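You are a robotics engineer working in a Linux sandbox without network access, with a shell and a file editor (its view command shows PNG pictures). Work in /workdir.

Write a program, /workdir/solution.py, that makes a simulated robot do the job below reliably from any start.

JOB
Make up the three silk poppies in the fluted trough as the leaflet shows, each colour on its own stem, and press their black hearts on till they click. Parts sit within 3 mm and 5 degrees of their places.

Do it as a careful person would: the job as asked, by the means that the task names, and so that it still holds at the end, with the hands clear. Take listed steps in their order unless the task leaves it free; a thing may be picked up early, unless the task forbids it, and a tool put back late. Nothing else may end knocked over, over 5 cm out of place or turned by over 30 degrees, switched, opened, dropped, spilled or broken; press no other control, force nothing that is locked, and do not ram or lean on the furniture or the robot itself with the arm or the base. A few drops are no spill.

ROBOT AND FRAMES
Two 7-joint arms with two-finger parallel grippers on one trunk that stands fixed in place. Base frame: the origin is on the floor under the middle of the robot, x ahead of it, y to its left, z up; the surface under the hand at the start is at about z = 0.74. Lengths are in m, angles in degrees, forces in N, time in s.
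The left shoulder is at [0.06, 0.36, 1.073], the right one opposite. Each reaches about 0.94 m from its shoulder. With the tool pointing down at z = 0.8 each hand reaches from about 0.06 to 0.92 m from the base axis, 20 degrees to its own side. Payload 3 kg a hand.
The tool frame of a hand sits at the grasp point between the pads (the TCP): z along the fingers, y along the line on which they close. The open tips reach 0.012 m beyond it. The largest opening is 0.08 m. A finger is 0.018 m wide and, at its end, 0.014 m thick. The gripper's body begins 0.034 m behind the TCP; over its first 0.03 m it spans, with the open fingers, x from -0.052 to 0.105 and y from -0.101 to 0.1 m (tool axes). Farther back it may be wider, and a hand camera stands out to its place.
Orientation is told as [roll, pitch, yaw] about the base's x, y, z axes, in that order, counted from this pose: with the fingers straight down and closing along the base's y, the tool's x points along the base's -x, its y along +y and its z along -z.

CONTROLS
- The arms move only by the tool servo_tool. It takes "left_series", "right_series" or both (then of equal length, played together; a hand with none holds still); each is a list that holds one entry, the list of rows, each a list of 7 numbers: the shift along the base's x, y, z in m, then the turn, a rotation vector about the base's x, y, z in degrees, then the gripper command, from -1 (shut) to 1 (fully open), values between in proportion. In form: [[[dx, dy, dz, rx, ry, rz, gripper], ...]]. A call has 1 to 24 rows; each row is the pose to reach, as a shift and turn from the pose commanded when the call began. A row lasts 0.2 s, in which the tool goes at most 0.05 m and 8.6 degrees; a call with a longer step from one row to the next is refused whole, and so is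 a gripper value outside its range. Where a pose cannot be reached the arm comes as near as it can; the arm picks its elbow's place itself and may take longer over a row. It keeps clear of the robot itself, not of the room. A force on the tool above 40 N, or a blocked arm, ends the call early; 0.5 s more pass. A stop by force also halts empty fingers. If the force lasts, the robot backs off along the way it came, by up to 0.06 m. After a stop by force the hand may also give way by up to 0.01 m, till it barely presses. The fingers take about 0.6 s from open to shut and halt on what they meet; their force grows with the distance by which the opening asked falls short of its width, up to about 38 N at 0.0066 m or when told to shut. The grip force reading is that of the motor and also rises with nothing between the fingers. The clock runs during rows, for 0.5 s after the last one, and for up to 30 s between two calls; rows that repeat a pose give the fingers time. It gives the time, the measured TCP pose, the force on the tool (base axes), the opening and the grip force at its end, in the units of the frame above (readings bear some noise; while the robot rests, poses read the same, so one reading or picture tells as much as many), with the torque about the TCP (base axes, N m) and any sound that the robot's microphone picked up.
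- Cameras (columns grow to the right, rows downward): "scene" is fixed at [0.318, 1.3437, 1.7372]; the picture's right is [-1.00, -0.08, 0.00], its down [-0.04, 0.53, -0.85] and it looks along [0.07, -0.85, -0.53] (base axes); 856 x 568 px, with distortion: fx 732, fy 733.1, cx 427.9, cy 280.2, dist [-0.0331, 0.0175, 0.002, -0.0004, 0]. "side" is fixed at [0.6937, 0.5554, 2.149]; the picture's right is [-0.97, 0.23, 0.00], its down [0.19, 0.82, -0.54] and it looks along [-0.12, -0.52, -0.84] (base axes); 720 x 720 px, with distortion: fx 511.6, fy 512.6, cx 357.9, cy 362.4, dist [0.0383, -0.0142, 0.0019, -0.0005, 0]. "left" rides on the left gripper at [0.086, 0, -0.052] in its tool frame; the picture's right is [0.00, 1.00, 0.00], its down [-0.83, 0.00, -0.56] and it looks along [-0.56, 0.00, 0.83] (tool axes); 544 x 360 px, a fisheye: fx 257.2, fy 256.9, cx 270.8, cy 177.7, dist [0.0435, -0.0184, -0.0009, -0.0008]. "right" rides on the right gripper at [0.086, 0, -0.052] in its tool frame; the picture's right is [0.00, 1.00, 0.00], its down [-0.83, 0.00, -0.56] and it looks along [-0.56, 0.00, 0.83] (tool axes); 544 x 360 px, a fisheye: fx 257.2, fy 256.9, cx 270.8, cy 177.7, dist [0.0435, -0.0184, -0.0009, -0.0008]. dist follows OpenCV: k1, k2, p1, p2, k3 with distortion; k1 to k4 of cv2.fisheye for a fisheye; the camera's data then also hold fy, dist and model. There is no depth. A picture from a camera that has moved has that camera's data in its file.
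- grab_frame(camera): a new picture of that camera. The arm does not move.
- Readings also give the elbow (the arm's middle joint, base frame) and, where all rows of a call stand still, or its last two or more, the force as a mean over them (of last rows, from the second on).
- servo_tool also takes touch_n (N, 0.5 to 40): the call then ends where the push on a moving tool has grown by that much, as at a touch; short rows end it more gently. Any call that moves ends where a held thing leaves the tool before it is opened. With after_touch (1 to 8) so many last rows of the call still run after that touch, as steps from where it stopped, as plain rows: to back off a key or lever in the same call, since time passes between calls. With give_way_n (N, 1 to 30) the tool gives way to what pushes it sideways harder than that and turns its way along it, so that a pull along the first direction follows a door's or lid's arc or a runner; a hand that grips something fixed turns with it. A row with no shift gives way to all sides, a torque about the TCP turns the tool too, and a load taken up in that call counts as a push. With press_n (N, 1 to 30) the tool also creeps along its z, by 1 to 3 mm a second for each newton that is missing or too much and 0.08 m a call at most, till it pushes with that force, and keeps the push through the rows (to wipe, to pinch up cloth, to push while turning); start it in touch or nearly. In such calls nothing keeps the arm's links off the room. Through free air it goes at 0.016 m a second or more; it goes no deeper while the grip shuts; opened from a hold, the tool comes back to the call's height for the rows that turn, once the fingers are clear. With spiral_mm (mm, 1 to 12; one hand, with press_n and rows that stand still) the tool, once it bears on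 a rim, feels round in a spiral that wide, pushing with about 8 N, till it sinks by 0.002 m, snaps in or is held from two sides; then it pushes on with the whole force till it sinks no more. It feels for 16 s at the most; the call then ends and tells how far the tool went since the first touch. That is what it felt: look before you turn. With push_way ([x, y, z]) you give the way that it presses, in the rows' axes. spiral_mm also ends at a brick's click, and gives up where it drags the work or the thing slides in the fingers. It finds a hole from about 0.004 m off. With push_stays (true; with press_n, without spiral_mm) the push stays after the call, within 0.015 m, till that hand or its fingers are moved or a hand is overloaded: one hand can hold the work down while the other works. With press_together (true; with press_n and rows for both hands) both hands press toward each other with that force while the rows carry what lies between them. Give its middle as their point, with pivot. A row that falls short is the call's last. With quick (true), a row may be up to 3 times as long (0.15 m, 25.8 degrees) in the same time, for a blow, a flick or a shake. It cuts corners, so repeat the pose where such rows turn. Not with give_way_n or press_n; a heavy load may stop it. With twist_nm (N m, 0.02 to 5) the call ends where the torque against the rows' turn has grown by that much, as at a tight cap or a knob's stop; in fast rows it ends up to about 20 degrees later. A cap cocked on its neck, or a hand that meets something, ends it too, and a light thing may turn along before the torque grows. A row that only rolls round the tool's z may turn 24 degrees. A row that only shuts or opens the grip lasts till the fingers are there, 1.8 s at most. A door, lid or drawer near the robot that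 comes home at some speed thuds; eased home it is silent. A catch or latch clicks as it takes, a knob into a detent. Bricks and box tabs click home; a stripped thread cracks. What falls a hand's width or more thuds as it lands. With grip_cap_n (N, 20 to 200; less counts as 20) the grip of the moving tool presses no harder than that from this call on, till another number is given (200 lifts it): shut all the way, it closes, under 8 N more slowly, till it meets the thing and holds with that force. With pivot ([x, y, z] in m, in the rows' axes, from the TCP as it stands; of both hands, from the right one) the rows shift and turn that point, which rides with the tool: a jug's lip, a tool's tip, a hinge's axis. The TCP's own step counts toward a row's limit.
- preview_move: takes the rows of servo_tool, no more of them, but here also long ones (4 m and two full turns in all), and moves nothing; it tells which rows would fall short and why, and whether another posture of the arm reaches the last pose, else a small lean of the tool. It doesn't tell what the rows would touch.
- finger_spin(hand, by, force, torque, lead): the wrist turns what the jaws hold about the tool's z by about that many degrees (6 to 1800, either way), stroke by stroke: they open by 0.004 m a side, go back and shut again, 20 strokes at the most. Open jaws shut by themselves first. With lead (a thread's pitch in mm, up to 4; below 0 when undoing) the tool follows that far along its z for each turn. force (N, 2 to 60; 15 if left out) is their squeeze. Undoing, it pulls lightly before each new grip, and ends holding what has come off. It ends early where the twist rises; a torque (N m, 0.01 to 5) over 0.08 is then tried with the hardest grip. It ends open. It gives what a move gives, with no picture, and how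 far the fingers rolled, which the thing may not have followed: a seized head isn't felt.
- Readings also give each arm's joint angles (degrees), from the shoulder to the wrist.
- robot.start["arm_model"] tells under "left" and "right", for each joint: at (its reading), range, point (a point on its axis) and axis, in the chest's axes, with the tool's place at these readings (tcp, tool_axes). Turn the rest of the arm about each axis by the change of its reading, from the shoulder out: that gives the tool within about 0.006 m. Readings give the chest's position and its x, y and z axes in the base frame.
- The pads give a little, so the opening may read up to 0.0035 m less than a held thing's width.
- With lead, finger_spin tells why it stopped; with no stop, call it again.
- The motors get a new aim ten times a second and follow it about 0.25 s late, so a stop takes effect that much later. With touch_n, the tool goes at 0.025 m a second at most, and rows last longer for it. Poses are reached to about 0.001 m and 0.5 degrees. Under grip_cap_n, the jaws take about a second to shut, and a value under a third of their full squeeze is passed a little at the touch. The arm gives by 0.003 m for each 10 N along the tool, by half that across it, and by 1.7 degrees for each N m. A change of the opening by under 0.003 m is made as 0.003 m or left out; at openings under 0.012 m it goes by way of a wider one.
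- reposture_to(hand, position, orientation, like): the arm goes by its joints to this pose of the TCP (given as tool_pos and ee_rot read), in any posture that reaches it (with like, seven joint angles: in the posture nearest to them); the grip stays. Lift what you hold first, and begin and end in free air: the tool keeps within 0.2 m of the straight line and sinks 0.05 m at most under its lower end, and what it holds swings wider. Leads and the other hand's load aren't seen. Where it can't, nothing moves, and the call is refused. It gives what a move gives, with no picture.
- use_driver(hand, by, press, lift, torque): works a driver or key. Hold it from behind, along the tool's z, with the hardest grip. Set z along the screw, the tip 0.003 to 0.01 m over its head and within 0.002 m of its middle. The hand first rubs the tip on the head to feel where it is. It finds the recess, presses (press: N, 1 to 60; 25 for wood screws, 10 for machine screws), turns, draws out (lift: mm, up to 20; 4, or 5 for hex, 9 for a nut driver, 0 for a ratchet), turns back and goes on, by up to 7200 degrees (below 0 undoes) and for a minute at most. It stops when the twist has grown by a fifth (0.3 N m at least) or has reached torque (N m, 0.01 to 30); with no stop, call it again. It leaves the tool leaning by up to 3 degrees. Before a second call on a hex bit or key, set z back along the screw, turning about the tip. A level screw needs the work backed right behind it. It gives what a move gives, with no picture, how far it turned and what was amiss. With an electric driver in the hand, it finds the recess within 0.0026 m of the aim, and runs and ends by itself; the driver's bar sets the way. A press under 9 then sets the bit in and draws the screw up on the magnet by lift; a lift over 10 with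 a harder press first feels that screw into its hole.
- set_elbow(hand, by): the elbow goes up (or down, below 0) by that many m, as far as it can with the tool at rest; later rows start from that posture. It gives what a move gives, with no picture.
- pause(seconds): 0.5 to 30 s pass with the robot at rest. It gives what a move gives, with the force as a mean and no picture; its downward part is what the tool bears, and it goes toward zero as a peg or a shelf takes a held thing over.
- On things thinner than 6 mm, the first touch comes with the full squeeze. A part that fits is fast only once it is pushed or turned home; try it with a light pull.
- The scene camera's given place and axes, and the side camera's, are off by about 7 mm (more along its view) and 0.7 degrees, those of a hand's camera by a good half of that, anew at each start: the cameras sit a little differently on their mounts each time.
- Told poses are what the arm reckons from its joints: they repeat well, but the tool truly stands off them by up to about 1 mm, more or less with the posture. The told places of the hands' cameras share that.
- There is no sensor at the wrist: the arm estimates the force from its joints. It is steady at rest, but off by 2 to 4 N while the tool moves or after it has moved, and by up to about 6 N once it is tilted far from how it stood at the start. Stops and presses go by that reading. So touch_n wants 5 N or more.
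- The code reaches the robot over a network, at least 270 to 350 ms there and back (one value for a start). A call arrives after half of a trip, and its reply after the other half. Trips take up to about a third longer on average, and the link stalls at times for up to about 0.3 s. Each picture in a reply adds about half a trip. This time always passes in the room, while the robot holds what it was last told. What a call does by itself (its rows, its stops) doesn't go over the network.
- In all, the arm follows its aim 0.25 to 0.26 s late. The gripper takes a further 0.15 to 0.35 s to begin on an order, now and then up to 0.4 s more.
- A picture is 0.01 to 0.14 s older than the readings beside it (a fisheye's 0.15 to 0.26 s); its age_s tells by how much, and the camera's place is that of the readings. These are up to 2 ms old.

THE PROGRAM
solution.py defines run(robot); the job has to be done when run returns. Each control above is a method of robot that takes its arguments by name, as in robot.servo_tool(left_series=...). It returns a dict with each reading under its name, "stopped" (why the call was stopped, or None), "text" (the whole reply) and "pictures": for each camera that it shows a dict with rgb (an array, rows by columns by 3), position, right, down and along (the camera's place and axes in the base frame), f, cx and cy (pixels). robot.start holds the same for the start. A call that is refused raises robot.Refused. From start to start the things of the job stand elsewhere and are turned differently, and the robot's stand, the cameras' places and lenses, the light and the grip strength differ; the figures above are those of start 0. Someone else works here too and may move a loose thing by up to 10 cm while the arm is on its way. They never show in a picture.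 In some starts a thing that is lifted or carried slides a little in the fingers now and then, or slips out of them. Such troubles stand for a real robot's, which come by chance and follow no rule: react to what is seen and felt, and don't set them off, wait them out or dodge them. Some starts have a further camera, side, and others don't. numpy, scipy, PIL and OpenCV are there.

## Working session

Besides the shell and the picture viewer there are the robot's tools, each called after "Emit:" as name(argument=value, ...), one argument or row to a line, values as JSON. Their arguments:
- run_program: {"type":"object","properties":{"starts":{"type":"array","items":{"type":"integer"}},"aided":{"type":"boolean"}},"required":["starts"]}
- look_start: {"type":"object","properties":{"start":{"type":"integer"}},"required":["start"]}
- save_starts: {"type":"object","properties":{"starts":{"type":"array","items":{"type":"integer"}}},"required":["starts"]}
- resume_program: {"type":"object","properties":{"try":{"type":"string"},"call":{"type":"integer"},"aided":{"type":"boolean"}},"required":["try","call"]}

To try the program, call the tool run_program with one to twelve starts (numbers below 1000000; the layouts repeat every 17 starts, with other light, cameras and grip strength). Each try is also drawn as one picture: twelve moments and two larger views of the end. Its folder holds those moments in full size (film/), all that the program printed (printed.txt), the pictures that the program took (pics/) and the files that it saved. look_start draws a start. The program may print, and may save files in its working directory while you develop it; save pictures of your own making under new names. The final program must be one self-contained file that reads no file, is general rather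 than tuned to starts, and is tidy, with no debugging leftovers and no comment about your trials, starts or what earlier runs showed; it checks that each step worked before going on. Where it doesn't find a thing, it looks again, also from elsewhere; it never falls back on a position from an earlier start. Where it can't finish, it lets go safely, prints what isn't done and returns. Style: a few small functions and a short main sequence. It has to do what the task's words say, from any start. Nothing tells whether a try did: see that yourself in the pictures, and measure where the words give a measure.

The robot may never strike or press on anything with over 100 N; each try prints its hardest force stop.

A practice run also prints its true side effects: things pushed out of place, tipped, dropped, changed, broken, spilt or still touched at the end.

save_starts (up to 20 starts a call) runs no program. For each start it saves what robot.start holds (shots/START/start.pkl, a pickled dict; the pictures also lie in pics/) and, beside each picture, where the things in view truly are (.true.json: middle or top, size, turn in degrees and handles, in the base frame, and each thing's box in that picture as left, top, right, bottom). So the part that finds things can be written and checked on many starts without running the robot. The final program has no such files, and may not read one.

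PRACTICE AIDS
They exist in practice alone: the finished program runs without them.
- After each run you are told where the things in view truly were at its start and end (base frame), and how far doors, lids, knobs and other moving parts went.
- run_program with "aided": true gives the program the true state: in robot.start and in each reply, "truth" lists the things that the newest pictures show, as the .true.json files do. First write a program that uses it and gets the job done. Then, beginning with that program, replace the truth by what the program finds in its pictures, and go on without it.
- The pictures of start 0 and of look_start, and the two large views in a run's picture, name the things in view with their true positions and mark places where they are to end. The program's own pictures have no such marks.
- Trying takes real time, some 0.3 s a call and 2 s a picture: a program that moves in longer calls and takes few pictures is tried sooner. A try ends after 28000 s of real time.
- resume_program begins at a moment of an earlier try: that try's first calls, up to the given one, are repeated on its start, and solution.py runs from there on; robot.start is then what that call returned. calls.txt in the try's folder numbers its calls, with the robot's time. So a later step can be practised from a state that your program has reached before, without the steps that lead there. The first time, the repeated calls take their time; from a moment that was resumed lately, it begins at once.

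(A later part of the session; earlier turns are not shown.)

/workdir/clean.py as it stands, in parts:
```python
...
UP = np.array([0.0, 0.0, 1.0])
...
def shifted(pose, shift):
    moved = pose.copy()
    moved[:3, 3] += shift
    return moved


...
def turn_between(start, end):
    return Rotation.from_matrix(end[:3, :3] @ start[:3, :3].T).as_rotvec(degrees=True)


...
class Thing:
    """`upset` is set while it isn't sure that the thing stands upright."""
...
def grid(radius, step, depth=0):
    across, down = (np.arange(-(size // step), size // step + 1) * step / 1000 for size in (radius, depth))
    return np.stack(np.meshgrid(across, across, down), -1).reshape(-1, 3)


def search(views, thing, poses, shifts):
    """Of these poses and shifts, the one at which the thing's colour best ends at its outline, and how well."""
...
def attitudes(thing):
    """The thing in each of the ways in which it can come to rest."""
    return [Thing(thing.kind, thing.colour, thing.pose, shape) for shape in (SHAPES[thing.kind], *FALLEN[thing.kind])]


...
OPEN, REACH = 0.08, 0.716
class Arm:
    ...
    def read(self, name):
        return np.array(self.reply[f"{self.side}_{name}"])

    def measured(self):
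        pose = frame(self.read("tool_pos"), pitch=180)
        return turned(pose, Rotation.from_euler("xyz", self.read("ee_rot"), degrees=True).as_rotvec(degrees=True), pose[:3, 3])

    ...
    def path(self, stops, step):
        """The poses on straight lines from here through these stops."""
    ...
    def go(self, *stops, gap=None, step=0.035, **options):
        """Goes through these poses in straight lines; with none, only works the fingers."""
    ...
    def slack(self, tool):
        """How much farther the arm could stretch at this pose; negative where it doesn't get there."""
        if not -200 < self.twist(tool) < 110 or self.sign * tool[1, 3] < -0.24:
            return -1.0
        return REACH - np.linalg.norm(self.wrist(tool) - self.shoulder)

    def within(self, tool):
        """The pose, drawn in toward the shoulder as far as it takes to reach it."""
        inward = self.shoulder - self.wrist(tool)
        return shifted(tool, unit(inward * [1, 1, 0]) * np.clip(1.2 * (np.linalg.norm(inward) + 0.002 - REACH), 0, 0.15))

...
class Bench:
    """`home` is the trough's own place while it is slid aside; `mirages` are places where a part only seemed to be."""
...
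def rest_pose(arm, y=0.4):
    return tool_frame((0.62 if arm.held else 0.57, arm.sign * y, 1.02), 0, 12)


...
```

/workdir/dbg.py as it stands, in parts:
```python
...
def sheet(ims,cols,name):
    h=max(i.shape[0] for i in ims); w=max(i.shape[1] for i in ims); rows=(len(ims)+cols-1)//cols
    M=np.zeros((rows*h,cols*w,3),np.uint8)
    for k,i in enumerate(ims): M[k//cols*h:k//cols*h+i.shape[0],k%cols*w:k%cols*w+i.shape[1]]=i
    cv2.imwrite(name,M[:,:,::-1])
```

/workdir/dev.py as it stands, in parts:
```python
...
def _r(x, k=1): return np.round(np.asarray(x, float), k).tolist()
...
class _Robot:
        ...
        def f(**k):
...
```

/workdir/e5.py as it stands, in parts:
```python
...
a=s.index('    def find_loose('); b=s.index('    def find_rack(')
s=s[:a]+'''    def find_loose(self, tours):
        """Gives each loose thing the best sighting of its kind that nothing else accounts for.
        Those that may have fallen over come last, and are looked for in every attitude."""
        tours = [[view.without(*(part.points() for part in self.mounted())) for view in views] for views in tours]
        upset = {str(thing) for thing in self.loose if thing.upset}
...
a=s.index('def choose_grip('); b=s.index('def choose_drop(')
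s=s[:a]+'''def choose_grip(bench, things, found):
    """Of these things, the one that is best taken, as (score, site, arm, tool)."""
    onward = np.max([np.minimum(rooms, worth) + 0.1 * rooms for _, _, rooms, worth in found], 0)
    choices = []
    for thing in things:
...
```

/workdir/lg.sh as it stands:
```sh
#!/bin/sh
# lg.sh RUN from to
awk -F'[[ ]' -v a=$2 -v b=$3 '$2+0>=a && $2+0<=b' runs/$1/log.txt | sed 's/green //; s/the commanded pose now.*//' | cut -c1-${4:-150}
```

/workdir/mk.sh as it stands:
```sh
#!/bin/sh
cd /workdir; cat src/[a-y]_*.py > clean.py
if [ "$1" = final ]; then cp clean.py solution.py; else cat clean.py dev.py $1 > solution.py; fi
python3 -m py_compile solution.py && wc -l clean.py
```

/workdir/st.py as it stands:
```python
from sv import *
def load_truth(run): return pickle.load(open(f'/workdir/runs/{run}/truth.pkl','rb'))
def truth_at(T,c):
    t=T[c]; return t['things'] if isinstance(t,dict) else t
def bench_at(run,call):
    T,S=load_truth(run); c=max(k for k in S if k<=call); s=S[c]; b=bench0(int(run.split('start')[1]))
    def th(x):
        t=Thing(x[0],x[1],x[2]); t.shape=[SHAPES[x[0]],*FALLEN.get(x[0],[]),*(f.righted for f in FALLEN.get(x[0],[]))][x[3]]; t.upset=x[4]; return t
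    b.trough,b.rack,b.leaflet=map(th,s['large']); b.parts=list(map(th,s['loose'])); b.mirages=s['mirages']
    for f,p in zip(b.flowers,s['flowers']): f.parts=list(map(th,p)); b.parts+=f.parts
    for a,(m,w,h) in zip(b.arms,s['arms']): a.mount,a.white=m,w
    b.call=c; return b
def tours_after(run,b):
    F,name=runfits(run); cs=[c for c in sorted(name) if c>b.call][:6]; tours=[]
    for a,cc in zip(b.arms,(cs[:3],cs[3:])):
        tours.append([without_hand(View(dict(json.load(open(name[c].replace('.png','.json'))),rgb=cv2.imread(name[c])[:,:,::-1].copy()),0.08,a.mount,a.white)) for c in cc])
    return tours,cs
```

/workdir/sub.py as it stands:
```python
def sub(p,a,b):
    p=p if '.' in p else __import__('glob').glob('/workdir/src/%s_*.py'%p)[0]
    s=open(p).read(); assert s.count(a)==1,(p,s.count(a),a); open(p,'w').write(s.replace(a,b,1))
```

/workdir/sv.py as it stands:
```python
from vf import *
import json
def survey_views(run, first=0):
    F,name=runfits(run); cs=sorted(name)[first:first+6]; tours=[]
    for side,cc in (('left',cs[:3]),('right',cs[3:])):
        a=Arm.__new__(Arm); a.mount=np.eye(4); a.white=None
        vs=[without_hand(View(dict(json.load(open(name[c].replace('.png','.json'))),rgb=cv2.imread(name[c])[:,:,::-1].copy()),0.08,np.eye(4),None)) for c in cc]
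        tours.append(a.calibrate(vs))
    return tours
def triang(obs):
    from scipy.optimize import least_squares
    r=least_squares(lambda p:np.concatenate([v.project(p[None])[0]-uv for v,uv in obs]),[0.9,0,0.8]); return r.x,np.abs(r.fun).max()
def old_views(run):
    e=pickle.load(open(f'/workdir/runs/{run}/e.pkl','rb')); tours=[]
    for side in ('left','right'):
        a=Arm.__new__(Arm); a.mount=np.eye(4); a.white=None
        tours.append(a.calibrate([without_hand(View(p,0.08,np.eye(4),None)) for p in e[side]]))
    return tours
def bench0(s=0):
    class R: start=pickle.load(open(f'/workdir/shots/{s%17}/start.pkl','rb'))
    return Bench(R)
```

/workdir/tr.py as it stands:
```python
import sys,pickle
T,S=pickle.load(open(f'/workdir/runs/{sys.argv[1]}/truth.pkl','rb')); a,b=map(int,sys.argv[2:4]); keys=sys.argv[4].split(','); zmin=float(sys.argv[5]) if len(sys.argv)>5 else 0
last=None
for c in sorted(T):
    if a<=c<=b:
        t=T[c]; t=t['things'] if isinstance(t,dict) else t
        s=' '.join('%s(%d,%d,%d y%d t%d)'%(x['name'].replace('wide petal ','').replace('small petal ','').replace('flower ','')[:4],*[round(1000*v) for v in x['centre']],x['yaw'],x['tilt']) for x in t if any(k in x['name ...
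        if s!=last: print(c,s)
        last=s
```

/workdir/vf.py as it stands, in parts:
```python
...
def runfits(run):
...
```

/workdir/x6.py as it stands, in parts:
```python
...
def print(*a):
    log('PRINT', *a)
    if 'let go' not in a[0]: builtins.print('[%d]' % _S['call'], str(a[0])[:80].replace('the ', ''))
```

```bash
cd /workdir
./lg.sh 044_start358 70 108 170 | cut -c1-200; sed -n '88,104p' runs/044_start358/calls.txt | tr '\n' ';'; ./lg.sh 044_start369 84 116 170 | cut -c1-170
```

```text
[70 120s]   SEAT medium stem dz 0.9 share 0.72 True yaw err 0.1
[70 120s] PICK long stem left [856.9, 299.0, 744.4] y0.0 l1.5 h-4 t15 room 24 score 30.1
[77 132s]   locate long stem 3 [860.2, 300.9, 743.4] y0.0 l2.0 d [3.3, 1.9, -1.0] share 0.76
[81 138s]   grip long stem 1 [1.7, 4.7, -165.3] rot[1.7, -0.6, 4.0] d [2.8, -0.1, 0.1] share 0.89 gap 6.0 sag -0.3
[82 140s]  DROP [799.1, -42.7, 758.0] y-20.0 l0.0 h-24 t15 room 19
[90 151s]   grip long stem 4 [-2.8, -0.2, -165.3] rot[-0.0, -0.1, 4.0] d [-2.3, -5.0, 0.1] share 0.80 gap 6.0 sag -0.5
[90 151s]   locate white eyelet 3 [797.8, -43.7, 792.5] y0.0 l0.0 d [-1.3, -1.0, -0.0] share 1.00
[92 154s]   grip long stem 5 [-3.0, -0.2, -164.7] rot[-0.0, -1.7, 4.0] d [-0.1, 0.0, 0.5] share 0.81 gap 6.0 sag -0.5
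[92 154s]   locate white eyelet 4 [798.0, -43.7, 792.5] y0.0 l0.0 d [-1.1, -1.0, -0.0] share 1.00
[94 157s]    lag -0.1 F [1.3, 1.7, -0.5]
[95 159s]   PECK long stem (0.0, 0.0)
[98 165s] PRINT stem cream: the left arm fell short
[100 168s] PRINT stem cream: the left arm fell short
[101 169s] PRINT stem cream: the left arm fell short
[102 170s] PRINT stem cream: the left arm fell short
[103 171s] PRINT stem cream: the left arm fell short
[104 172s] PRINT stem cream: the left arm fell short
[105 173s] PRINT stem cream: the left arm fell short
[105 173s] PRINT Not done: stem cream.
[106 174s] PRINT stem red: the left arm fell short
[107 175s] PRINT stem red: the left arm fell short
[108 176s] PRINT stem red: the left arm fell short
88 149.2 s grab_frame;89 151.2 s servo_tool;90 151.6 s grab_frame;91 153.7 s servo_tool;92 154.0 s grab_frame;93 155.9 s servo_tool;94 157.4 s servo_tool;95 159.4 s servo_tool;96 161.5 s servo_tool;97 163.3 s servo_tool;98 164.9 s servo_tool;99 166.6 s servo_tool;100 167.7 s servo_tool;101 168.8 s servo_tool;102 169.8 s servo_tool;103 170.9 s servo_tool;104 172.0 s servo_tool;[90 146s]   grip long stem 4 [-11.3, -0.7, -162.5] rot[-0.5, -2.2, 4.0] d [-1.3, -0.1, 0.7] share 0.88 gap 6.1 sag -0.2
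[90 146s]   locate white eyelet 3 [757.7, -49.2, 792.5] y0.0 l0.0 d [-3.4, 4.3, -0.0] share 1.00
[92 148s]   grip long stem 5 [-20.6, -0.3, -154.7] rot[-0.3, 4.1, 4.0] d [-3.1, 0.5, 7.3] share 0.89 gap 6.1 sag -0.2
[92 148s]   locate white eyelet 4 [757.7, -49.2, 792.5] y0.0 l0.0 d [-3.4, 4.3, -0.0] share 0.99
[93 150s] PRINT stem cream: the left arm fell short
[95 156s] PRINT stem cream: the left arm fell short
[101 164s] SURVEY trough [761.1, -53.5, 740.0] y-114.7 l0.0 | long stem [858.9, 301.9, 744.0] y0.0 l1.9; green short stem [860.4, 196.0, 743.1] y0.0 l0.2; green leaves [6
[101 164s]  DROP [761.1, -53.5, 758.0] y-28.0 l0.0 h-32 t14 room 24
[110 179s]   grip long stem 4 [-13.3, 0.0, -155.6] rot[-0.2, 1.4, 4.0] d [-3.5, 0.3, 0.1] share 0.87 gap 6.2 sag -0.2
[110 179s]   locate white eyelet 3 [758.1, -49.0, 792.4] y0.0 l0.0 d [-2.9, 4.5, -0.1] share 1.00
[112 181s]   grip long stem 5 [-9.4, -0.0, -155.8] rot[-0.2, -0.0, 4.0] d [0.0, -0.0, 0.1] share 0.87 gap 6.2 sag -0.2
[112 181s]   locate white eyelet 4 [758.1, -49.0, 792.4] y0.0 l0.0 d [-3.0, 4.5, -0.1] share 1.00
[113 184s] PRINT stem cream: the left arm fell short
[115 189s] PRINT stem cream: the left arm fell short
```

View /workdir/runs/044_start358/film/11_236s.png

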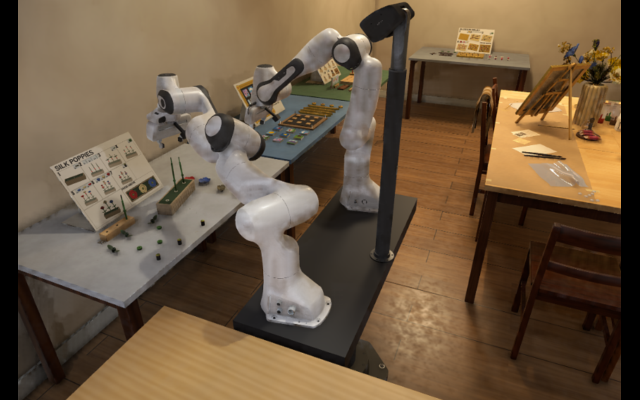

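```bash
cd /workdir && cat > x7.py <<'E'
def _run(robot):
    robot.start.setdefault('chest position', [0, 0, 1.0728])
    b = Bench(robot); a = b.arms[0]; a.gap = 0.08
    def show(tag):
        builtins.print(tag, _r(1000 * a.measured()[:3, 3]), _r(a.read('ee_rot')), a.read('joint angles').tolist(), a.read('elbow').tolist(), 'slack %.3f' % a.slack(a.measured()))
    show('start'); builtins.print([l for l in robot.start['text'].split('\n') if ':' not in l[:28] or 'short' in l or 'limit' in l])
    end = rest_pose(a, 0.08); rows = [[*(p - a.pose)[:3, 3].tolist(), *turn_between(a.pose, p).tolist(), 1.0] for p in a.path([end], 0.035)]
    builtins.print(robot.preview_move(left_series=[rows])['text'][:900])
    a.go(end); show('go'); builtins.print([l for l in a.reply['text'].split('\n') if ':' not in l[:28] or 'short' in l or 'limit' in l]); a.pose = a.measured()
    a.reply = robot.set_elbow(hand='left', by=0.3); show('elbow')
    a.go(end); show('go')
E
./mk.sh x7.py
```

```text
1539 clean.py
```

Emit:
resume_program(
  try="044_start358",
  call=98,
)

```text
start 358: the program ran to its end; ended at 172 s after 4 calls; force stops 0; side effects: none; picture: runs/045_start358/film.png
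truly, at the start (base frame, m): fluted trough middle [0.799, -0.043, 0.767], turned -76.0 degrees; short stem middle [0.86, 0.198, 0.812], turned -90.0 degrees; leaf pair middle [0.776, 0.145, 0.748], turned -75.0 degrees; flower calyx middle [0.719, 0.172, 0.744], turned -102.0 degrees; wide petal ring middle [0.874, -0.225, 0.748], turned -92.0 degrees; small petal cup middle [0.607, -0.33, 0.751], turned -54.0 degrees; long stem middle [0.86, 0.299, 0.842], turned -90.0 degrees; leaf pair middle [0.8, 0.265, 0.748], turned -13.0 degrees; flower calyx middle [0.647, 0.251, 0.744], turned -2.0 degrees; wide petal ring middle [0.781, -0.43, 0.748], turned -58.0 degrees; small petal cup middle [0.673, -0.206, 0.751], turned -12.0 degrees; medium stem middle [0.86, 0.247, 0.827], turned -90.0 degrees; leaf pair middle [0.768, 0.363, 0.748], turned -12.0 degrees; flower calyx middle [0.689, 0.315, 0.744], turned 4.0 degrees; wide petal ring middle [0.797, -0.245, 0.748], turned 6.0 degrees; small petal cup middle [0.678, -0.371, 0.751], turned -5.0 degrees
truly, at the end (base frame, m): fluted trough middle [0.799, -0.043, 0.767], turned -76.0 degrees; short stem middle [0.86, 0.198, 0.812], turned -90.0 degrees; leaf pair middle [0.776, 0.145, 0.748], turned -75.0 degrees; flower calyx middle [0.719, 0.172, 0.744], turned -102.0 degrees; wide petal ring middle [0.874, -0.225, 0.748], turned -92.0 degrees; small petal cup middle [0.607, -0.33, 0.751], turned -54.0 degrees; long stem middle [0.799, -0.045, 0.856], turned -109.0 degrees; leaf pair middle [0.8, 0.265, 0.748], turned -13.0 degrees; flower calyx middle [0.647, 0.251, 0.744], turned -2.0 degrees; wide petal ring middle [0.781, -0.43, 0.748], turned -58.0 degrees; small petal cup middle [0.673, -0.206, 0.751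], turned -12.0 degrees; medium stem middle [0.821, -0.123, 0.841], turned 162.0 degrees; leaf pair middle [0.768, 0.363, 0.748], turned -12.0 degrees; flower calyx middle [0.689, 0.315, 0.744], turned 4.0 degrees; wide petal ring middle [0.797, -0.245, 0.748], turned 6.0 degrees; small petal cup middle [0.678, -0.371, 0.751], turned -5.0 degrees
start [790.2, -41.6, 983.4] [-0.2, -13.1, -18.7] [28.5, 79.4, 12.8, 5.8, -15.0, 82.1, 11.2] [0.337, 0.188, 1.052] slack 0.009
['left hand out of reach, approached as far as the arm can: row 1 (row 1: joint 4 at its end (1 is at the shoulder); short by 0.004 m and 1.0 degrees)', "left joints allow a turn about the tool's z of: [220.0, -100.0]"]
left hand would fall short: row 1, 2, 3, 4, 5, 6, 7, 8 (row 1: joint 4 at its end (1 is at the shoulder); short by 0.031 m and 2.0 degrees; another posture of the arm reaches the last pose)
go [789.1, -42.1, 983.1] [-0.2, -13.1, -18.2] [28.7, 79.6, 12.7, 5.4, -15.1, 82.3, 11.7] [0.337, 0.1879, 1.051] slack 0.009
['left hand out of reach, approached as far as the arm can: row 1 (row 1: joint 4 at its end (1 is at the shoulder); short by 0.031 m and 2.0 degrees)', "left joints allow a turn about the tool's z of: [220.0, -100.0]"]
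elbow [789.2, -42.0, 983.1] [-0.2, -13.0, -18.2] [28.6, 79.6, 14.5, 5.5, -16.8, 82.3, 11.8] [0.336, 0.1859, 1.0521] slack 0.009
go [789.2, -42.0, 983.1] [-0.2, -13.0, -18.2] [28.6, 79.6, 14.5, 5.5, -16.8, 82.3, 11.8] [0.336, 0.1859, 1.0521] slack 0.009
calls 4 sim 171.6 real 4
```

```bash
cd /workdir && cat > x7.py <<'E'
def _run(robot):
    robot.start.setdefault('chest position', [0, 0, 1.0728])
    b = Bench(robot); a = b.arms[0]; a.gap = float(a.read('finger_gap'))
    def show(tag):
        builtins.print(tag, _r(1000 * a.measured()[:3, 3]), _r(a.read('ee_rot')), a.read('joint angles').tolist(), 'slack %.4f' % a.slack(a.measured()))
    show('start'); a.go(shifted(a.pose, UP * 0.055), step=0.015); show('rise')
    p = a.pose
    for h in (1.0, 1.04, 1.08):
        a.go(a.within(shifted(p, UP * (h - p[2, 3])))); show(h); a.go(p); show('back')
    a.pose = a.measured()
    for k in range(3):
        if a.read('joint angles')[3] > 27: a.go(shifted(a.pose, (0.012, -0.006, 0))); a.pose = a.measured(); show('out'); a.go(shifted(a.pose, (-0.02, 0.01, 0))); a.pose = a.measured(); show('in')
    j = a.read('joint angles'); j[3] = 90
    a.reply = robot.reposture_to(hand='left', position=a.read('tool_pos').tolist(), orientation=a.read('ee_rot').tolist(), like=j.tolist()); show('rep'); builtins.print(a.reply['time'], a.reply['text'][-200:])
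    a.pose = a.measured(); a.go(rest_pose(a, 0.08)); show('rest')
E
./mk.sh x7.py
```

```text
1539 clean.py
```

Emit:
resume_program(
  try="044_start358",
  call=96,
)

```text
start 358: the program ran to its end; ended at 178 s after 9 calls; force stops 0; side effects: none; picture: runs/046_start358/film.png
truly, at the start (base frame, m): fluted trough middle [0.799, -0.043, 0.767], turned -76.0 degrees; short stem middle [0.86, 0.198, 0.812], turned -90.0 degrees; leaf pair middle [0.776, 0.145, 0.748], turned -75.0 degrees; flower calyx middle [0.719, 0.172, 0.744], turned -102.0 degrees; wide petal ring middle [0.874, -0.225, 0.748], turned -92.0 degrees; small petal cup middle [0.607, -0.33, 0.751], turned -54.0 degrees; long stem middle [0.86, 0.299, 0.842], turned -90.0 degrees; leaf pair middle [0.8, 0.265, 0.748], turned -13.0 degrees; flower calyx middle [0.647, 0.251, 0.744], turned -2.0 degrees; wide petal ring middle [0.781, -0.43, 0.748], turned -58.0 degrees; small petal cup middle [0.673, -0.206, 0.751], turned -12.0 degrees; medium stem middle [0.86, 0.247, 0.827], turned -90.0 degrees; leaf pair middle [0.768, 0.363, 0.748], turned -12.0 degrees; flower calyx middle [0.689, 0.315, 0.744], turned 4.0 degrees; wide petal ring middle [0.797, -0.245, 0.748], turned 6.0 degrees; small petal cup middle [0.678, -0.371, 0.751], turned -5.0 degrees
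truly, at the end (base frame, m): fluted trough middle [0.799, -0.043, 0.767], turned -76.0 degrees; short stem middle [0.86, 0.198, 0.812], turned -90.0 degrees; leaf pair middle [0.776, 0.145, 0.748], turned -75.0 degrees; flower calyx middle [0.719, 0.172, 0.744], turned -102.0 degrees; wide petal ring middle [0.874, -0.225, 0.748], turned -92.0 degrees; small petal cup middle [0.607, -0.33, 0.751], turned -54.0 degrees; long stem middle [0.799, -0.045, 0.856], turned -109.0 degrees; leaf pair middle [0.8, 0.265, 0.748], turned -13.0 degrees; flower calyx middle [0.647, 0.251, 0.744], turned -2.0 degrees; wide petal ring middle [0.781, -0.43, 0.748], turned -58.0 degrees; small petal cup middle [0.673, -0.206, 0.751], turned -12.0 degrees; medium stem middle [0.821, -0.123, 0.841], turned 162.0 degrees; leaf pair middle [0.768, 0.363, 0.748], turned -12.0 degrees; flower calyx middle [0.689, 0.315, 0.744], turned 4.0 degrees; wide petal ring middle [0.797, -0.245, 0.748], turned 6.0 degrees; small petal cup middle [0.678, -0.371, 0.751], turned -5.0 degrees
start [804.2, -46.7, 926.1] [0.0, -12.9, -24.2] [25.3, 68.1, 9.8, 35.4, -11.1, 64.2, 7.5] slack -0.0009
rise [802.5, -45.5, 976.7] [0.0, -12.9, -24.2] [26.4, 69.8, 9.6, 24.7, -10.5, 73.0, 6.5] slack -0.0032
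1.0 [794.2, -40.0, 995.8] [-0.1, -13.0, -24.2] [27.7, 76.2, 10.6, 9.8, -11.5, 81.2, 5.4] slack 0.0045
back [803.2, -44.1, 978.0] [-0.1, -13.0, -24.0] [23.3, 68.7, 19.4, 27.8, -19.9, 72.2, 8.6] slack -0.0029
1.04 [786.6, -36.5, 1035.7] [-0.2, -12.7, -24.0] [23.2, 54.8, 12.8, 43.6, -12.2, 69.8, 8.3] slack 0.0047
back [803.0, -44.9, 977.1] [-0.2, -13.0, -24.0] [27.0, 66.8, 5.8, 30.0, -6.6, 70.4, 6.1] slack -0.0030
1.08 [776.5, -30.4, 1076.4] [-0.2, -13.0, -24.0] [28.2, 49.3, 1.3, 46.8, -2.0, 71.0, 5.3] slack 0.0077
back [803.0, -45.0, 976.9] [-0.2, -12.9, -24.0] [26.1, 68.9, 9.8, 26.3, -10.5, 72.3, 6.6] slack -0.0033
rep [802.5, -44.9, 976.5] [-0.2, -12.8, -24.0] [26.5, 67.6, 7.7, 28.6, -8.4, 71.2, 6.4] slack -0.0031
174.4 angles: [0.7, -7.4, -5.5, 138.8, 0.9, 36.8, -5.2]
right_elbow: [0.1008, -0.367, 1.3969]
chest position: [0.0002, -0.0001, 1.0731]
chest axes: [[1.0, 0.0, -0.0001], [0.0, 1.0, 0.0], [0.0001, 0.0, 1.0]]
rest [570.7, 79.6, 1020.4] [0.1, -12.0, -0.2] [19.9, 4.6, 10.1, 123.8, -10.3, 41.7, 36.8] slack 0.2381
calls 9 sim 178.0 real 8
```

```bash
cd /workdir && python3 - <<'E'
from sub import sub
sub('e','''        """Left to itself the elbow sinks to one side, move by move."""
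        sideways''','''        """Left to itself the elbow sinks to one side, move by move; at full stretch it may even snap through."""
        joints = self.read("joint angles").tolist()
        if joints[3] < 20:
            self.reply = self.robot.reposture_to(hand=self.side, position=self.read("tool_pos").tolist(),
                                                 orientation=self.read("ee_rot").tolist(), like=[*joints[:3], 90, *joints[4:]])
            self.pose = self.measured()
        sideways''')
sub('g','12 + 1000 * slack, 24)','10 + 600 * slack, 24)')
sub('e','np.linalg.norm(inward) + 0.002 - REACH','np.linalg.norm(inward) + 0.005 - REACH')
E
./lg.sh 044_start363 525 585 330 | grep -v elbow| cut -c1-330; python3 tr.py 044_start363 525 560 cup | tail -2; ./lg.sh 044_start365 665 722 330 | grep -v elbow | cut -c1-330;  python3 tr.py 044_start365 665 720 cup | tail -2
```

```text
[531 1083s]   locate cream cup 3 [615.0, -183.9, 740.2] y-51.3 l0.0 d [0.4, 0.8, 0.8] share 0.67
[535 1089s]   grip cream cup 1 [-0.3, 0.5, -23.8] rot[0.1, 0.0, -10.4] d [0.0, 0.5, -0.2] share 0.49 gap 37.1 sag -0.2
[536 1091s]  DROP [781.2, -44.2, 943.0] y-54.5 l0.0 h-44 t15 room 24
[538 1096s]    ! None ['heard: thud'] [0.0, 0.6, -0.6] [0.2, 0.3, 1.5]
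[539 1099s] LETGO cream cup [721.1, -94.4, 1011.7] y-44.4 l165.0
[539 1099s] PRINT cup cream: let go
[552 1117s] SURVEY trough [781.2, -45.3, 740.0] y-90.5 l0.0 | leaves None; green calyx [713.5, 53.8, 739.8] y-0.3 l0.0; red ring [827.8, -309.1, 739.8] y65.3 l0.0; cream cup [725.3, -94.7, 740.1] y-152.7 l0.0 A1; red cup [609.0, -425.6, 739.2] y-9.5 l0.0; black heart [570.2, 276.3, 739.5] y0.2 l0.0; black heart [591.8, 244.4, 73
[560 1148s] PRINT cup cream: the cream cup is not where it seemed to be
[574 1167s] SURVEY trough [781.2, -45.3, 740.0] y-90.5 l0.0 | leaves None; green calyx [713.3, 53.9, 739.5] y-0.3 l0.0; red ring [828.2, -308.9, 740.0] y65.3 l0.0; cream cup [726.0, -93.6, 740.2] y-128.8 l0.0 A1; red cup [609.3, -425.5, 739.5] y-8.3 l0.0; black heart [570.3, 276.3, 739.5] y0.7 l0.0; black heart [598.6, 44.1, 739
[581 1195s] PRINT cup cream: the cream cup is not where it seemed to be
527 cup(609,-425,751 y-86 t0) cup(615,-184,751 y-51 t0) cup(780,-129,922 y89 t0)
542 cup(609,-425,751 y-86 t0) cup(720,-94,751 y-52 t0) cup(780,-129,922 y89 t0)
[670 1333s]   locate cream cup 3 [596.4, -163.4, 739.7] y-6.6 l0.0 d [0.2, 0.8, 0.2] share 0.84
[674 1340s]   grip cream cup 1 [0.1, 0.3, -23.8] rot[-0.0, -0.1, -36.5] d [0.0, 0.2, -0.2] share 0.68 gap 36.0 sag -0.0
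[675 1342s]  DROP [748.8, -34.7, 943.0] y4.8 l0.0 h41 t15 room 24
[678 1350s] LETGO cream cup [732.2, -48.4, 1033.6] y38.7 l165.1
[678 1350s] PRINT cup cream: let go
[692 1372s] SURVEY trough [749.7, -33.7, 740.0] y-103.2 l0.0 | cream cup [643.6, 350.4, 740.0] y73.0 l0.0 A1; red cup [586.0, -433.4, 740.4] y58.7 l0.0; black heart [619.9, 65.1, 739.9] y1.1 l0.0; black heart [635.8, 150.7, 739.9] y0.1 l0.0; black heart [606.0, 311.4, 739.5] y1.8 l0.0
[698 1388s] PRINT cup cream: the cream cup is not where it seemed to be
[712 1409s] SURVEY trough [749.7, -33.7, 740.0] y-103.2 l0.0 | cream cup [642.9, 346.2, 739.8] y118.4 l0.0 A1; red cup [584.4, -433.7, 740.5] y59.0 l0.0; black heart [619.9, 65.8, 739.9] y-2.5 l0.0; black heart [605.7, 311.0, 739.8] y0.9 l0.0; black heart [636.3, 151.7, 739.6] y1.2 l0.0
[720 1430s] PRINT cup cream: the cream cup is not where it seemed to be
674 cup(584,-434,751 y-87 t0) cup(596,-165,751 y-6 t0) cup(730,-116,922 y78 t0)
682 cup(584,-434,751 y-87 t0) cup(645,342,753 y-158 t49) cup(730,-116,922 y78 t0)
```

```bash
cd /workdir && cat > t28.py <<'E'
# t28.py RUN CALL: re-run examine's classification at that call, draw
from st import *
def exam(run,call,F=None):
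    F=F or runfits(run)[0]; fs=[f for f in F if f['call']==call and f['who']=='lay_over']; f=fs[0]; views=f['get'](); th=Thing(f['kind'],f['colour'],f['pose']); res=[]
    seen={}
    for g in fs: seen[g['att']]=g
    for k,g in seen.items():
        m=attitudes(th)[k]; res.append((k,search(views,m,[g['out']],grid(0,1))[1],g['share'],g['out'],m))
    return views,res
if __name__=='__main__':
    ims=[]
    for run,call in zip(sys.argv[1::2],sys.argv[2::2]):
        views,res=exam(run,int(call)); print(run,call,[(k,round(a,2),round(b,2),np.round(1000*p[:2,3]).tolist()) for k,a,b,p,m in res])
        k,a,b,p,m=max(res,key=lambda r:r[1]+r[2])
        ims+=[show(v,m.shape,p,m.colour,int(os.environ.get('SZ',260))) for v in views]
    sheet(ims,6,'v/o.png')
E
python3 t28.py 044_start363 560 044_start363 581 044_start365 698 044_start365 720
```

```text
044_start363 560 [(0, np.float64(0.18), np.float64(0.25), [723.0, -95.0]), (1, np.float64(0.17), np.float64(0.19), [719.0, -93.0]), (2, np.float64(0.12), np.float64(0.14), [733.0, -92.0])]
044_start363 581 [(0, np.float64(0.17), np.float64(0.27), [721.0, -94.0]), (1, np.float64(0.18), np.float64(0.2), [721.0, -91.0]), (2, np.float64(0.12), np.float64(0.15), [734.0, -94.0])]
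044_start365 698 [(0, np.float64(0.24), np.float64(0.17), [643.0, 349.0]), (1, np.float64(0.33), np.float64(0.41), [643.0, 347.0]), (2, np.float64(0.2), np.float64(0.21), [653.0, 344.0])]
044_start365 720 [(0, np.float64(0.26), np.float64(0.2), [643.0, 349.0]), (1, np.float64(0.34), np.float64(0.41), [642.0, 347.0]), (2, np.float64(0.22), np.float64(0.17), [654.0, 345.0])]
```

View /workdir/v/o.png

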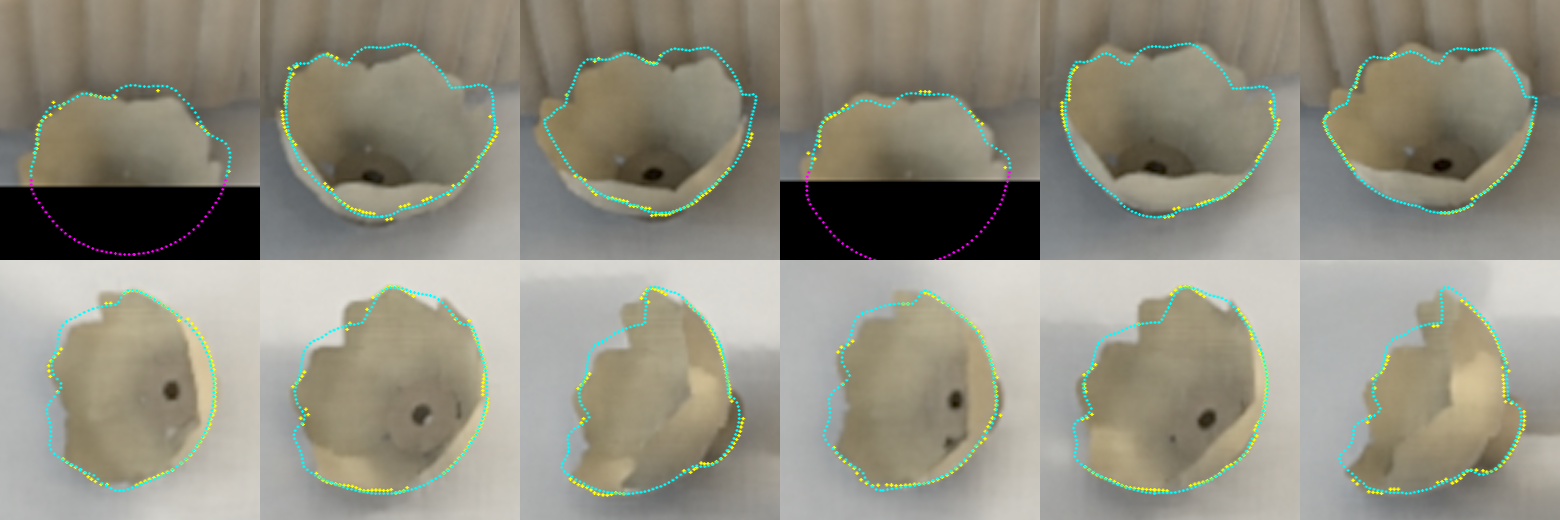

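```bash
cd /workdir && ./lg.sh 044_start365 835 905 200 | grep -v "elbow" | cut -c1-210; ./lg.sh 044_start365 1060 1110 200 | grep -v "elbow" | cut -c1-210; echo; ./lg.sh 044_start361 730 760 250 | grep -v elbow; ./lg.sh 044_start369 1100 1202 230 | grep "LETGO\|SURVEY\|PRINT\|!\|EXAM"
```

```text
[837 1650s] PICK red cup left [610.0, -80.0, 740.5] y-52.0 l0.0 h-16 t20 room 23 score 28.1
[844 1676s]   locate red cup 3 [608.8, -82.5, 739.6] y-51.5 l0.0 d [-1.2, -2.5, -0.9] share 0.78
[848 1682s]   grip red cup 1 [0.4, -0.1, -23.8] rot[0.1, -0.1, -35.0] d [0.0, -0.2, 0.2] share 0.65 gap 35.9 sag 0.7
[849 1684s]  DROP [769.5, 47.5, 883.0] y-139.2 l0.0 h-104 t20 room 21
[855 1693s]   grip red cup 3 [0.4, -0.1, -23.8] rot[0.2, -0.1, -35.5] d [0.0, 0.1, -0.0] share 0.70 gap 36.0 sag -0.2
[855 1693s]   locate not red tip for cup 3 [769.4, 47.7, 894.4] y0.0 l0.0 d [-0.2, 0.2, 0.4] share 0.94
[857 1696s]   grip red cup 4 [0.4, -0.1, -23.7] rot[0.2, -0.0, -35.4] d [0.0, -0.0, 0.1] share 0.62 gap 36.0 sag -0.2
[857 1696s]   locate not red tip for cup 4 [769.3, 47.7, 894.2] y0.0 l0.0 d [-0.2, 0.2, 0.2] share 0.96
[859 1699s]    lag -1.1 F [4.5, -0.4, -0.2]
[860 1700s]   PECK red cup (0.0, 0.0)
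[866 1709s]   SEAT red cup dz -1.2 share 0.43 True yaw err -0.2
[866 1709s] PICK black heart left [619.5, 64.5, 740.1] y3.9 l0.0 h-28 t15 room 24 score 30.1
[872 1730s] PRINT heart blue: the black heart is not where it was
[885 1750s] SURVEY trough [749.7, -33.7, 740.0] y-103.2 l0.0 | cream cup [643.4, 346.6, 739.8] y119.9 l0.0 A1; black heart [619.9, 64.8, 739.9] y1.0 l0.0; black heart [606.0, 311.5, 739.5] y1.4 l0.0; 
[885 1750s] PICK black heart left [635.4, 150.8, 739.5] y-0.5 l0.0 h-21 t15 room 24 score 30.1
[891 1779s]   locate black heart 3 [635.9, 150.2, 738.9] y-0.5 l0.0 d [0.6, -0.5, -0.6] share 0.85
[895 1784s]   grip black heart 1 [0.2, -0.1, -27.9] rot[0.1, -0.0, 19.9] d [0.0, -0.2, 0.3] share 0.90 gap 13.6 sag -0.2
[896 1786s]  DROP [730.2, -118.1, 919.5] y-43.2 l0.0 h-63 t15 room 23
[898 1791s]    ! None ['heard: thud'] [1.7, -2.0, -2.4] [0.7, 0.9, 0.3]
[899 1792s] LETGO black heart [698.2, -46.3, 1012.2] y-51.3 l164.9
[899 1792s] PRINT heart blue: let go
[1072 2163s] SURVEY trough [749.7, -33.7, 740.0] y-103.2 l0.0 | cream cup [838.2, 303.9, 740.0] y-14.2 l0.0 A1; black heart None; black heart [684.2, -290.9, 739.9] y-36.1 l0.0 A1; black heart [606.4,
[1078 2179s]  EXAMINE black heart [683.9, -290.6, 739.9] y-34.7 l0.0 1
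[1078 2179s] RIGHT black heart right [683.9, -290.6, 739.9] y-34.7 l0.0 h145 t31 room 10 score 4.8
[1078 2179s] RIGHT black heart right [683.9, -290.6, 739.9] y-34.7 l0.0 h145 t31 room 10 score 4.8
[1085 2222s]   locate black heart 3 [683.6, -290.4, 739.4] y-35.5 l0.0 d [-0.3, 0.3, -0.6] share 0.68
[1089 2228s]  DROP [640.0, 60.0, 740.0] y-56.0 l0.0 h124 t-51 room 4
[1103 2273s]  EXAMINE black heart [634.3, 70.6, 739.3] y-52.3 l0.0 1
[1103 2273s] RIGHT black heart right [634.3, 70.6, 739.3] y-52.3 l0.0 h128 t31 room 0 score 0.0
[1103 2273s] PICK black heart left [634.3, 70.6, 739.3] y-52.3 l0.0 h-52 t15 room 22 score 6.5
[1109 2294s]   locate black heart 3 [634.5, 70.1, 739.4] y-50.3 l0.0 d [0.2, -0.6, 0.1] share 0.73

[733 1314s]   locate black heart 3 [578.4, 330.4, 739.6] y-2.7 l0.0 d [1.2, 0.7, 0.2] share 0.92
[737 1319s]   grip black heart 1 [0.1, 0.1, -27.2] rot[0.2, -0.0, 0.2] d [0.0, -0.0, 0.7] share 0.92 gap 13.6 sag -0.1
[738 1320s]  DROP [766.0, -54.0, 949.5] y-28.2 l0.0 h-28 t15 room 24
[740 1327s]    ! None ['heard: thud'] [0.6, -0.1, -1.2] [1.2, -0.3, -0.1]
[741 1328s] LETGO black heart [759.5, -29.2, 1066.8] y-28.0 l164.7
[741 1328s] PRINT heart cream: let go
[754 1345s] SURVEY trough [763.8, -54.0, 740.0] y-68.2 l0.0 | black heart [890.2, 196.8, 740.4] y-96.3 l0.0 A1; black heart [559.5, 245.5, 739.4] y0.8 l0.0 A0
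[760 1360s] PRINT heart cream: the black heart is not where it seemed to be
[1135 2247s]    ! None ['heard: thud'] [0.8, -2.0, -0.1] [0.5, -0.1, -0.1]
[1136 2249s] LETGO black heart [779.2, -150.9, 1036.2] y13.8 l164.9
[1136 2249s] PRINT heart cream: let go
[1150 2269s] SURVEY trough [794.8, -187.9, 740.0] y-112.4 l0.0 | black heart None; black heart [630.0, 233.5, 739.4] y1.9 l0.0 A0
[1156 2282s]  EXAMINE black heart [631.6, 235.3, 740.1] y-1.1 l0.0 0
[1201 2364s] PRINT heart red: the black heart is not to be seen
```

```bash
cd /workdir && ./lg.sh 044_start359 105 165 190 | grep -v "elbow" | cut -c1-190; python3 tr.py 044_start359 100 634 leaf | cut -c1-120 | head -12
```

```text
[105 171s]   SEAT short stem dz -0.7 share 0.71 True yaw err 0.3
[105 171s] PICK leaves left [745.6, 274.2, 740.3] y-4.8 l0.0 h-5 t25 room 22 score 26.1
[111 188s]   locate leaves 3 [743.8, 275.0, 740.4] y-4.9 l0.0 d [-1.8, 0.8, 0.1] share 0.70
[115 193s]   grip leaves 1 [-0.2, -0.1, -21.2] rot[0.0, -0.1, 0.8] d [0.0, -0.1, -0.9] share 0.73 gap 14.1 sag -0.8
[116 196s]  DROP [774.8, -119.8, 892.5] y-66.3 l0.0 h-67 t25 room 16
[119 202s] LETGO leaves [753.4, 60.2, 971.0] y-38.3 l155.1
[119 202s] PRINT leaves blue: let go
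[134 223s] SURVEY trough [775.1, -35.5, 740.0] y-91.3 l0.0 | leaves [677.6, 56.0, 739.3] y-102.4 l0.0 A2; green leaves [873.8, 380.2, 740.0] y-3.1 l0.0 A0; green leaves [798.1, 156.6, 739.9]
[140 252s]  EXAMINE leaves [679.0, 57.1, 738.1] y-102.6 l0.0 2
[140 252s] RIGHT leaves left [679.0, 57.1, 738.1] y-102.6 l0.0 h-103 t-49 room 0 score 0.0
[140 252s] PICK leaves left [679.0, 57.1, 738.1] y-102.6 l0.0 h-103 t-45 room 0 score 0.0
[140 252s] PRINT leaves blue: there is no room to take the leaves to its place
[154 299s] SURVEY trough [775.1, -35.5, 740.0] y-91.3 l0.0 | leaves [873.0, 380.1, 740.2] y-2.7 l0.0 A0; green leaves [679.6, 57.6, 738.6] y-102.6 l0.0 A2; green leaves [800.5, 159.0, 739.9]
[161 322s] PRINT leaves blue: the leaves is not where it seemed to be
103 leaf(800,159,748 y-62 t0) leaf(745,275,748 y-5 t0) leaf(873,380,748 y-3 t0)
124 leaf(800,159,748 y-62 t0) leaf(680,61,748 y167 t156) leaf(873,380,748 y-3 t0)
159 leaf(800,159,748 y-62 t0) leaf(680,61,748 y167 t156) leaf(945,339,748 y-4 t0)
161 leaf(800,159,748 y-62 t0) leaf(680,61,748 y167 t156) leaf(946,338,748 y-4 t0)
340 leaf(800,159,748 y-131 t0) leaf(680,61,748 y167 t156) leaf(946,338,748 y-4 t0)
343 leaf(599,-40,785 y-44 t1) leaf(680,61,748 y167 t156) leaf(946,338,748 y-4 t0)
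348 leaf(599,-40,748 y-44 t0) leaf(680,61,748 y167 t156) leaf(946,338,748 y-4 t0)
359 leaf(765,-49,1063 y-66 t0) leaf(680,61,748 y167 t156) leaf(946,338,748 y-4 t0)
361 leaf(799,-16,998 y-67 t0) leaf(680,61,748 y167 t156) leaf(946,338,748 y-4 t0)
363 leaf(745,-49,998 y-66 t0) leaf(680,61,748 y167 t156) leaf(946,338,748 y-4 t0)
365 leaf(776,-35,971 y-67 t0) leaf(680,61,748 y167 t156) leaf(946,338,748 y-4 t0)
372 leaf(776,-34,854 y-68 t0) leaf(680,61,748 y167 t156) leaf(946,338,748 y-4 t0)
```

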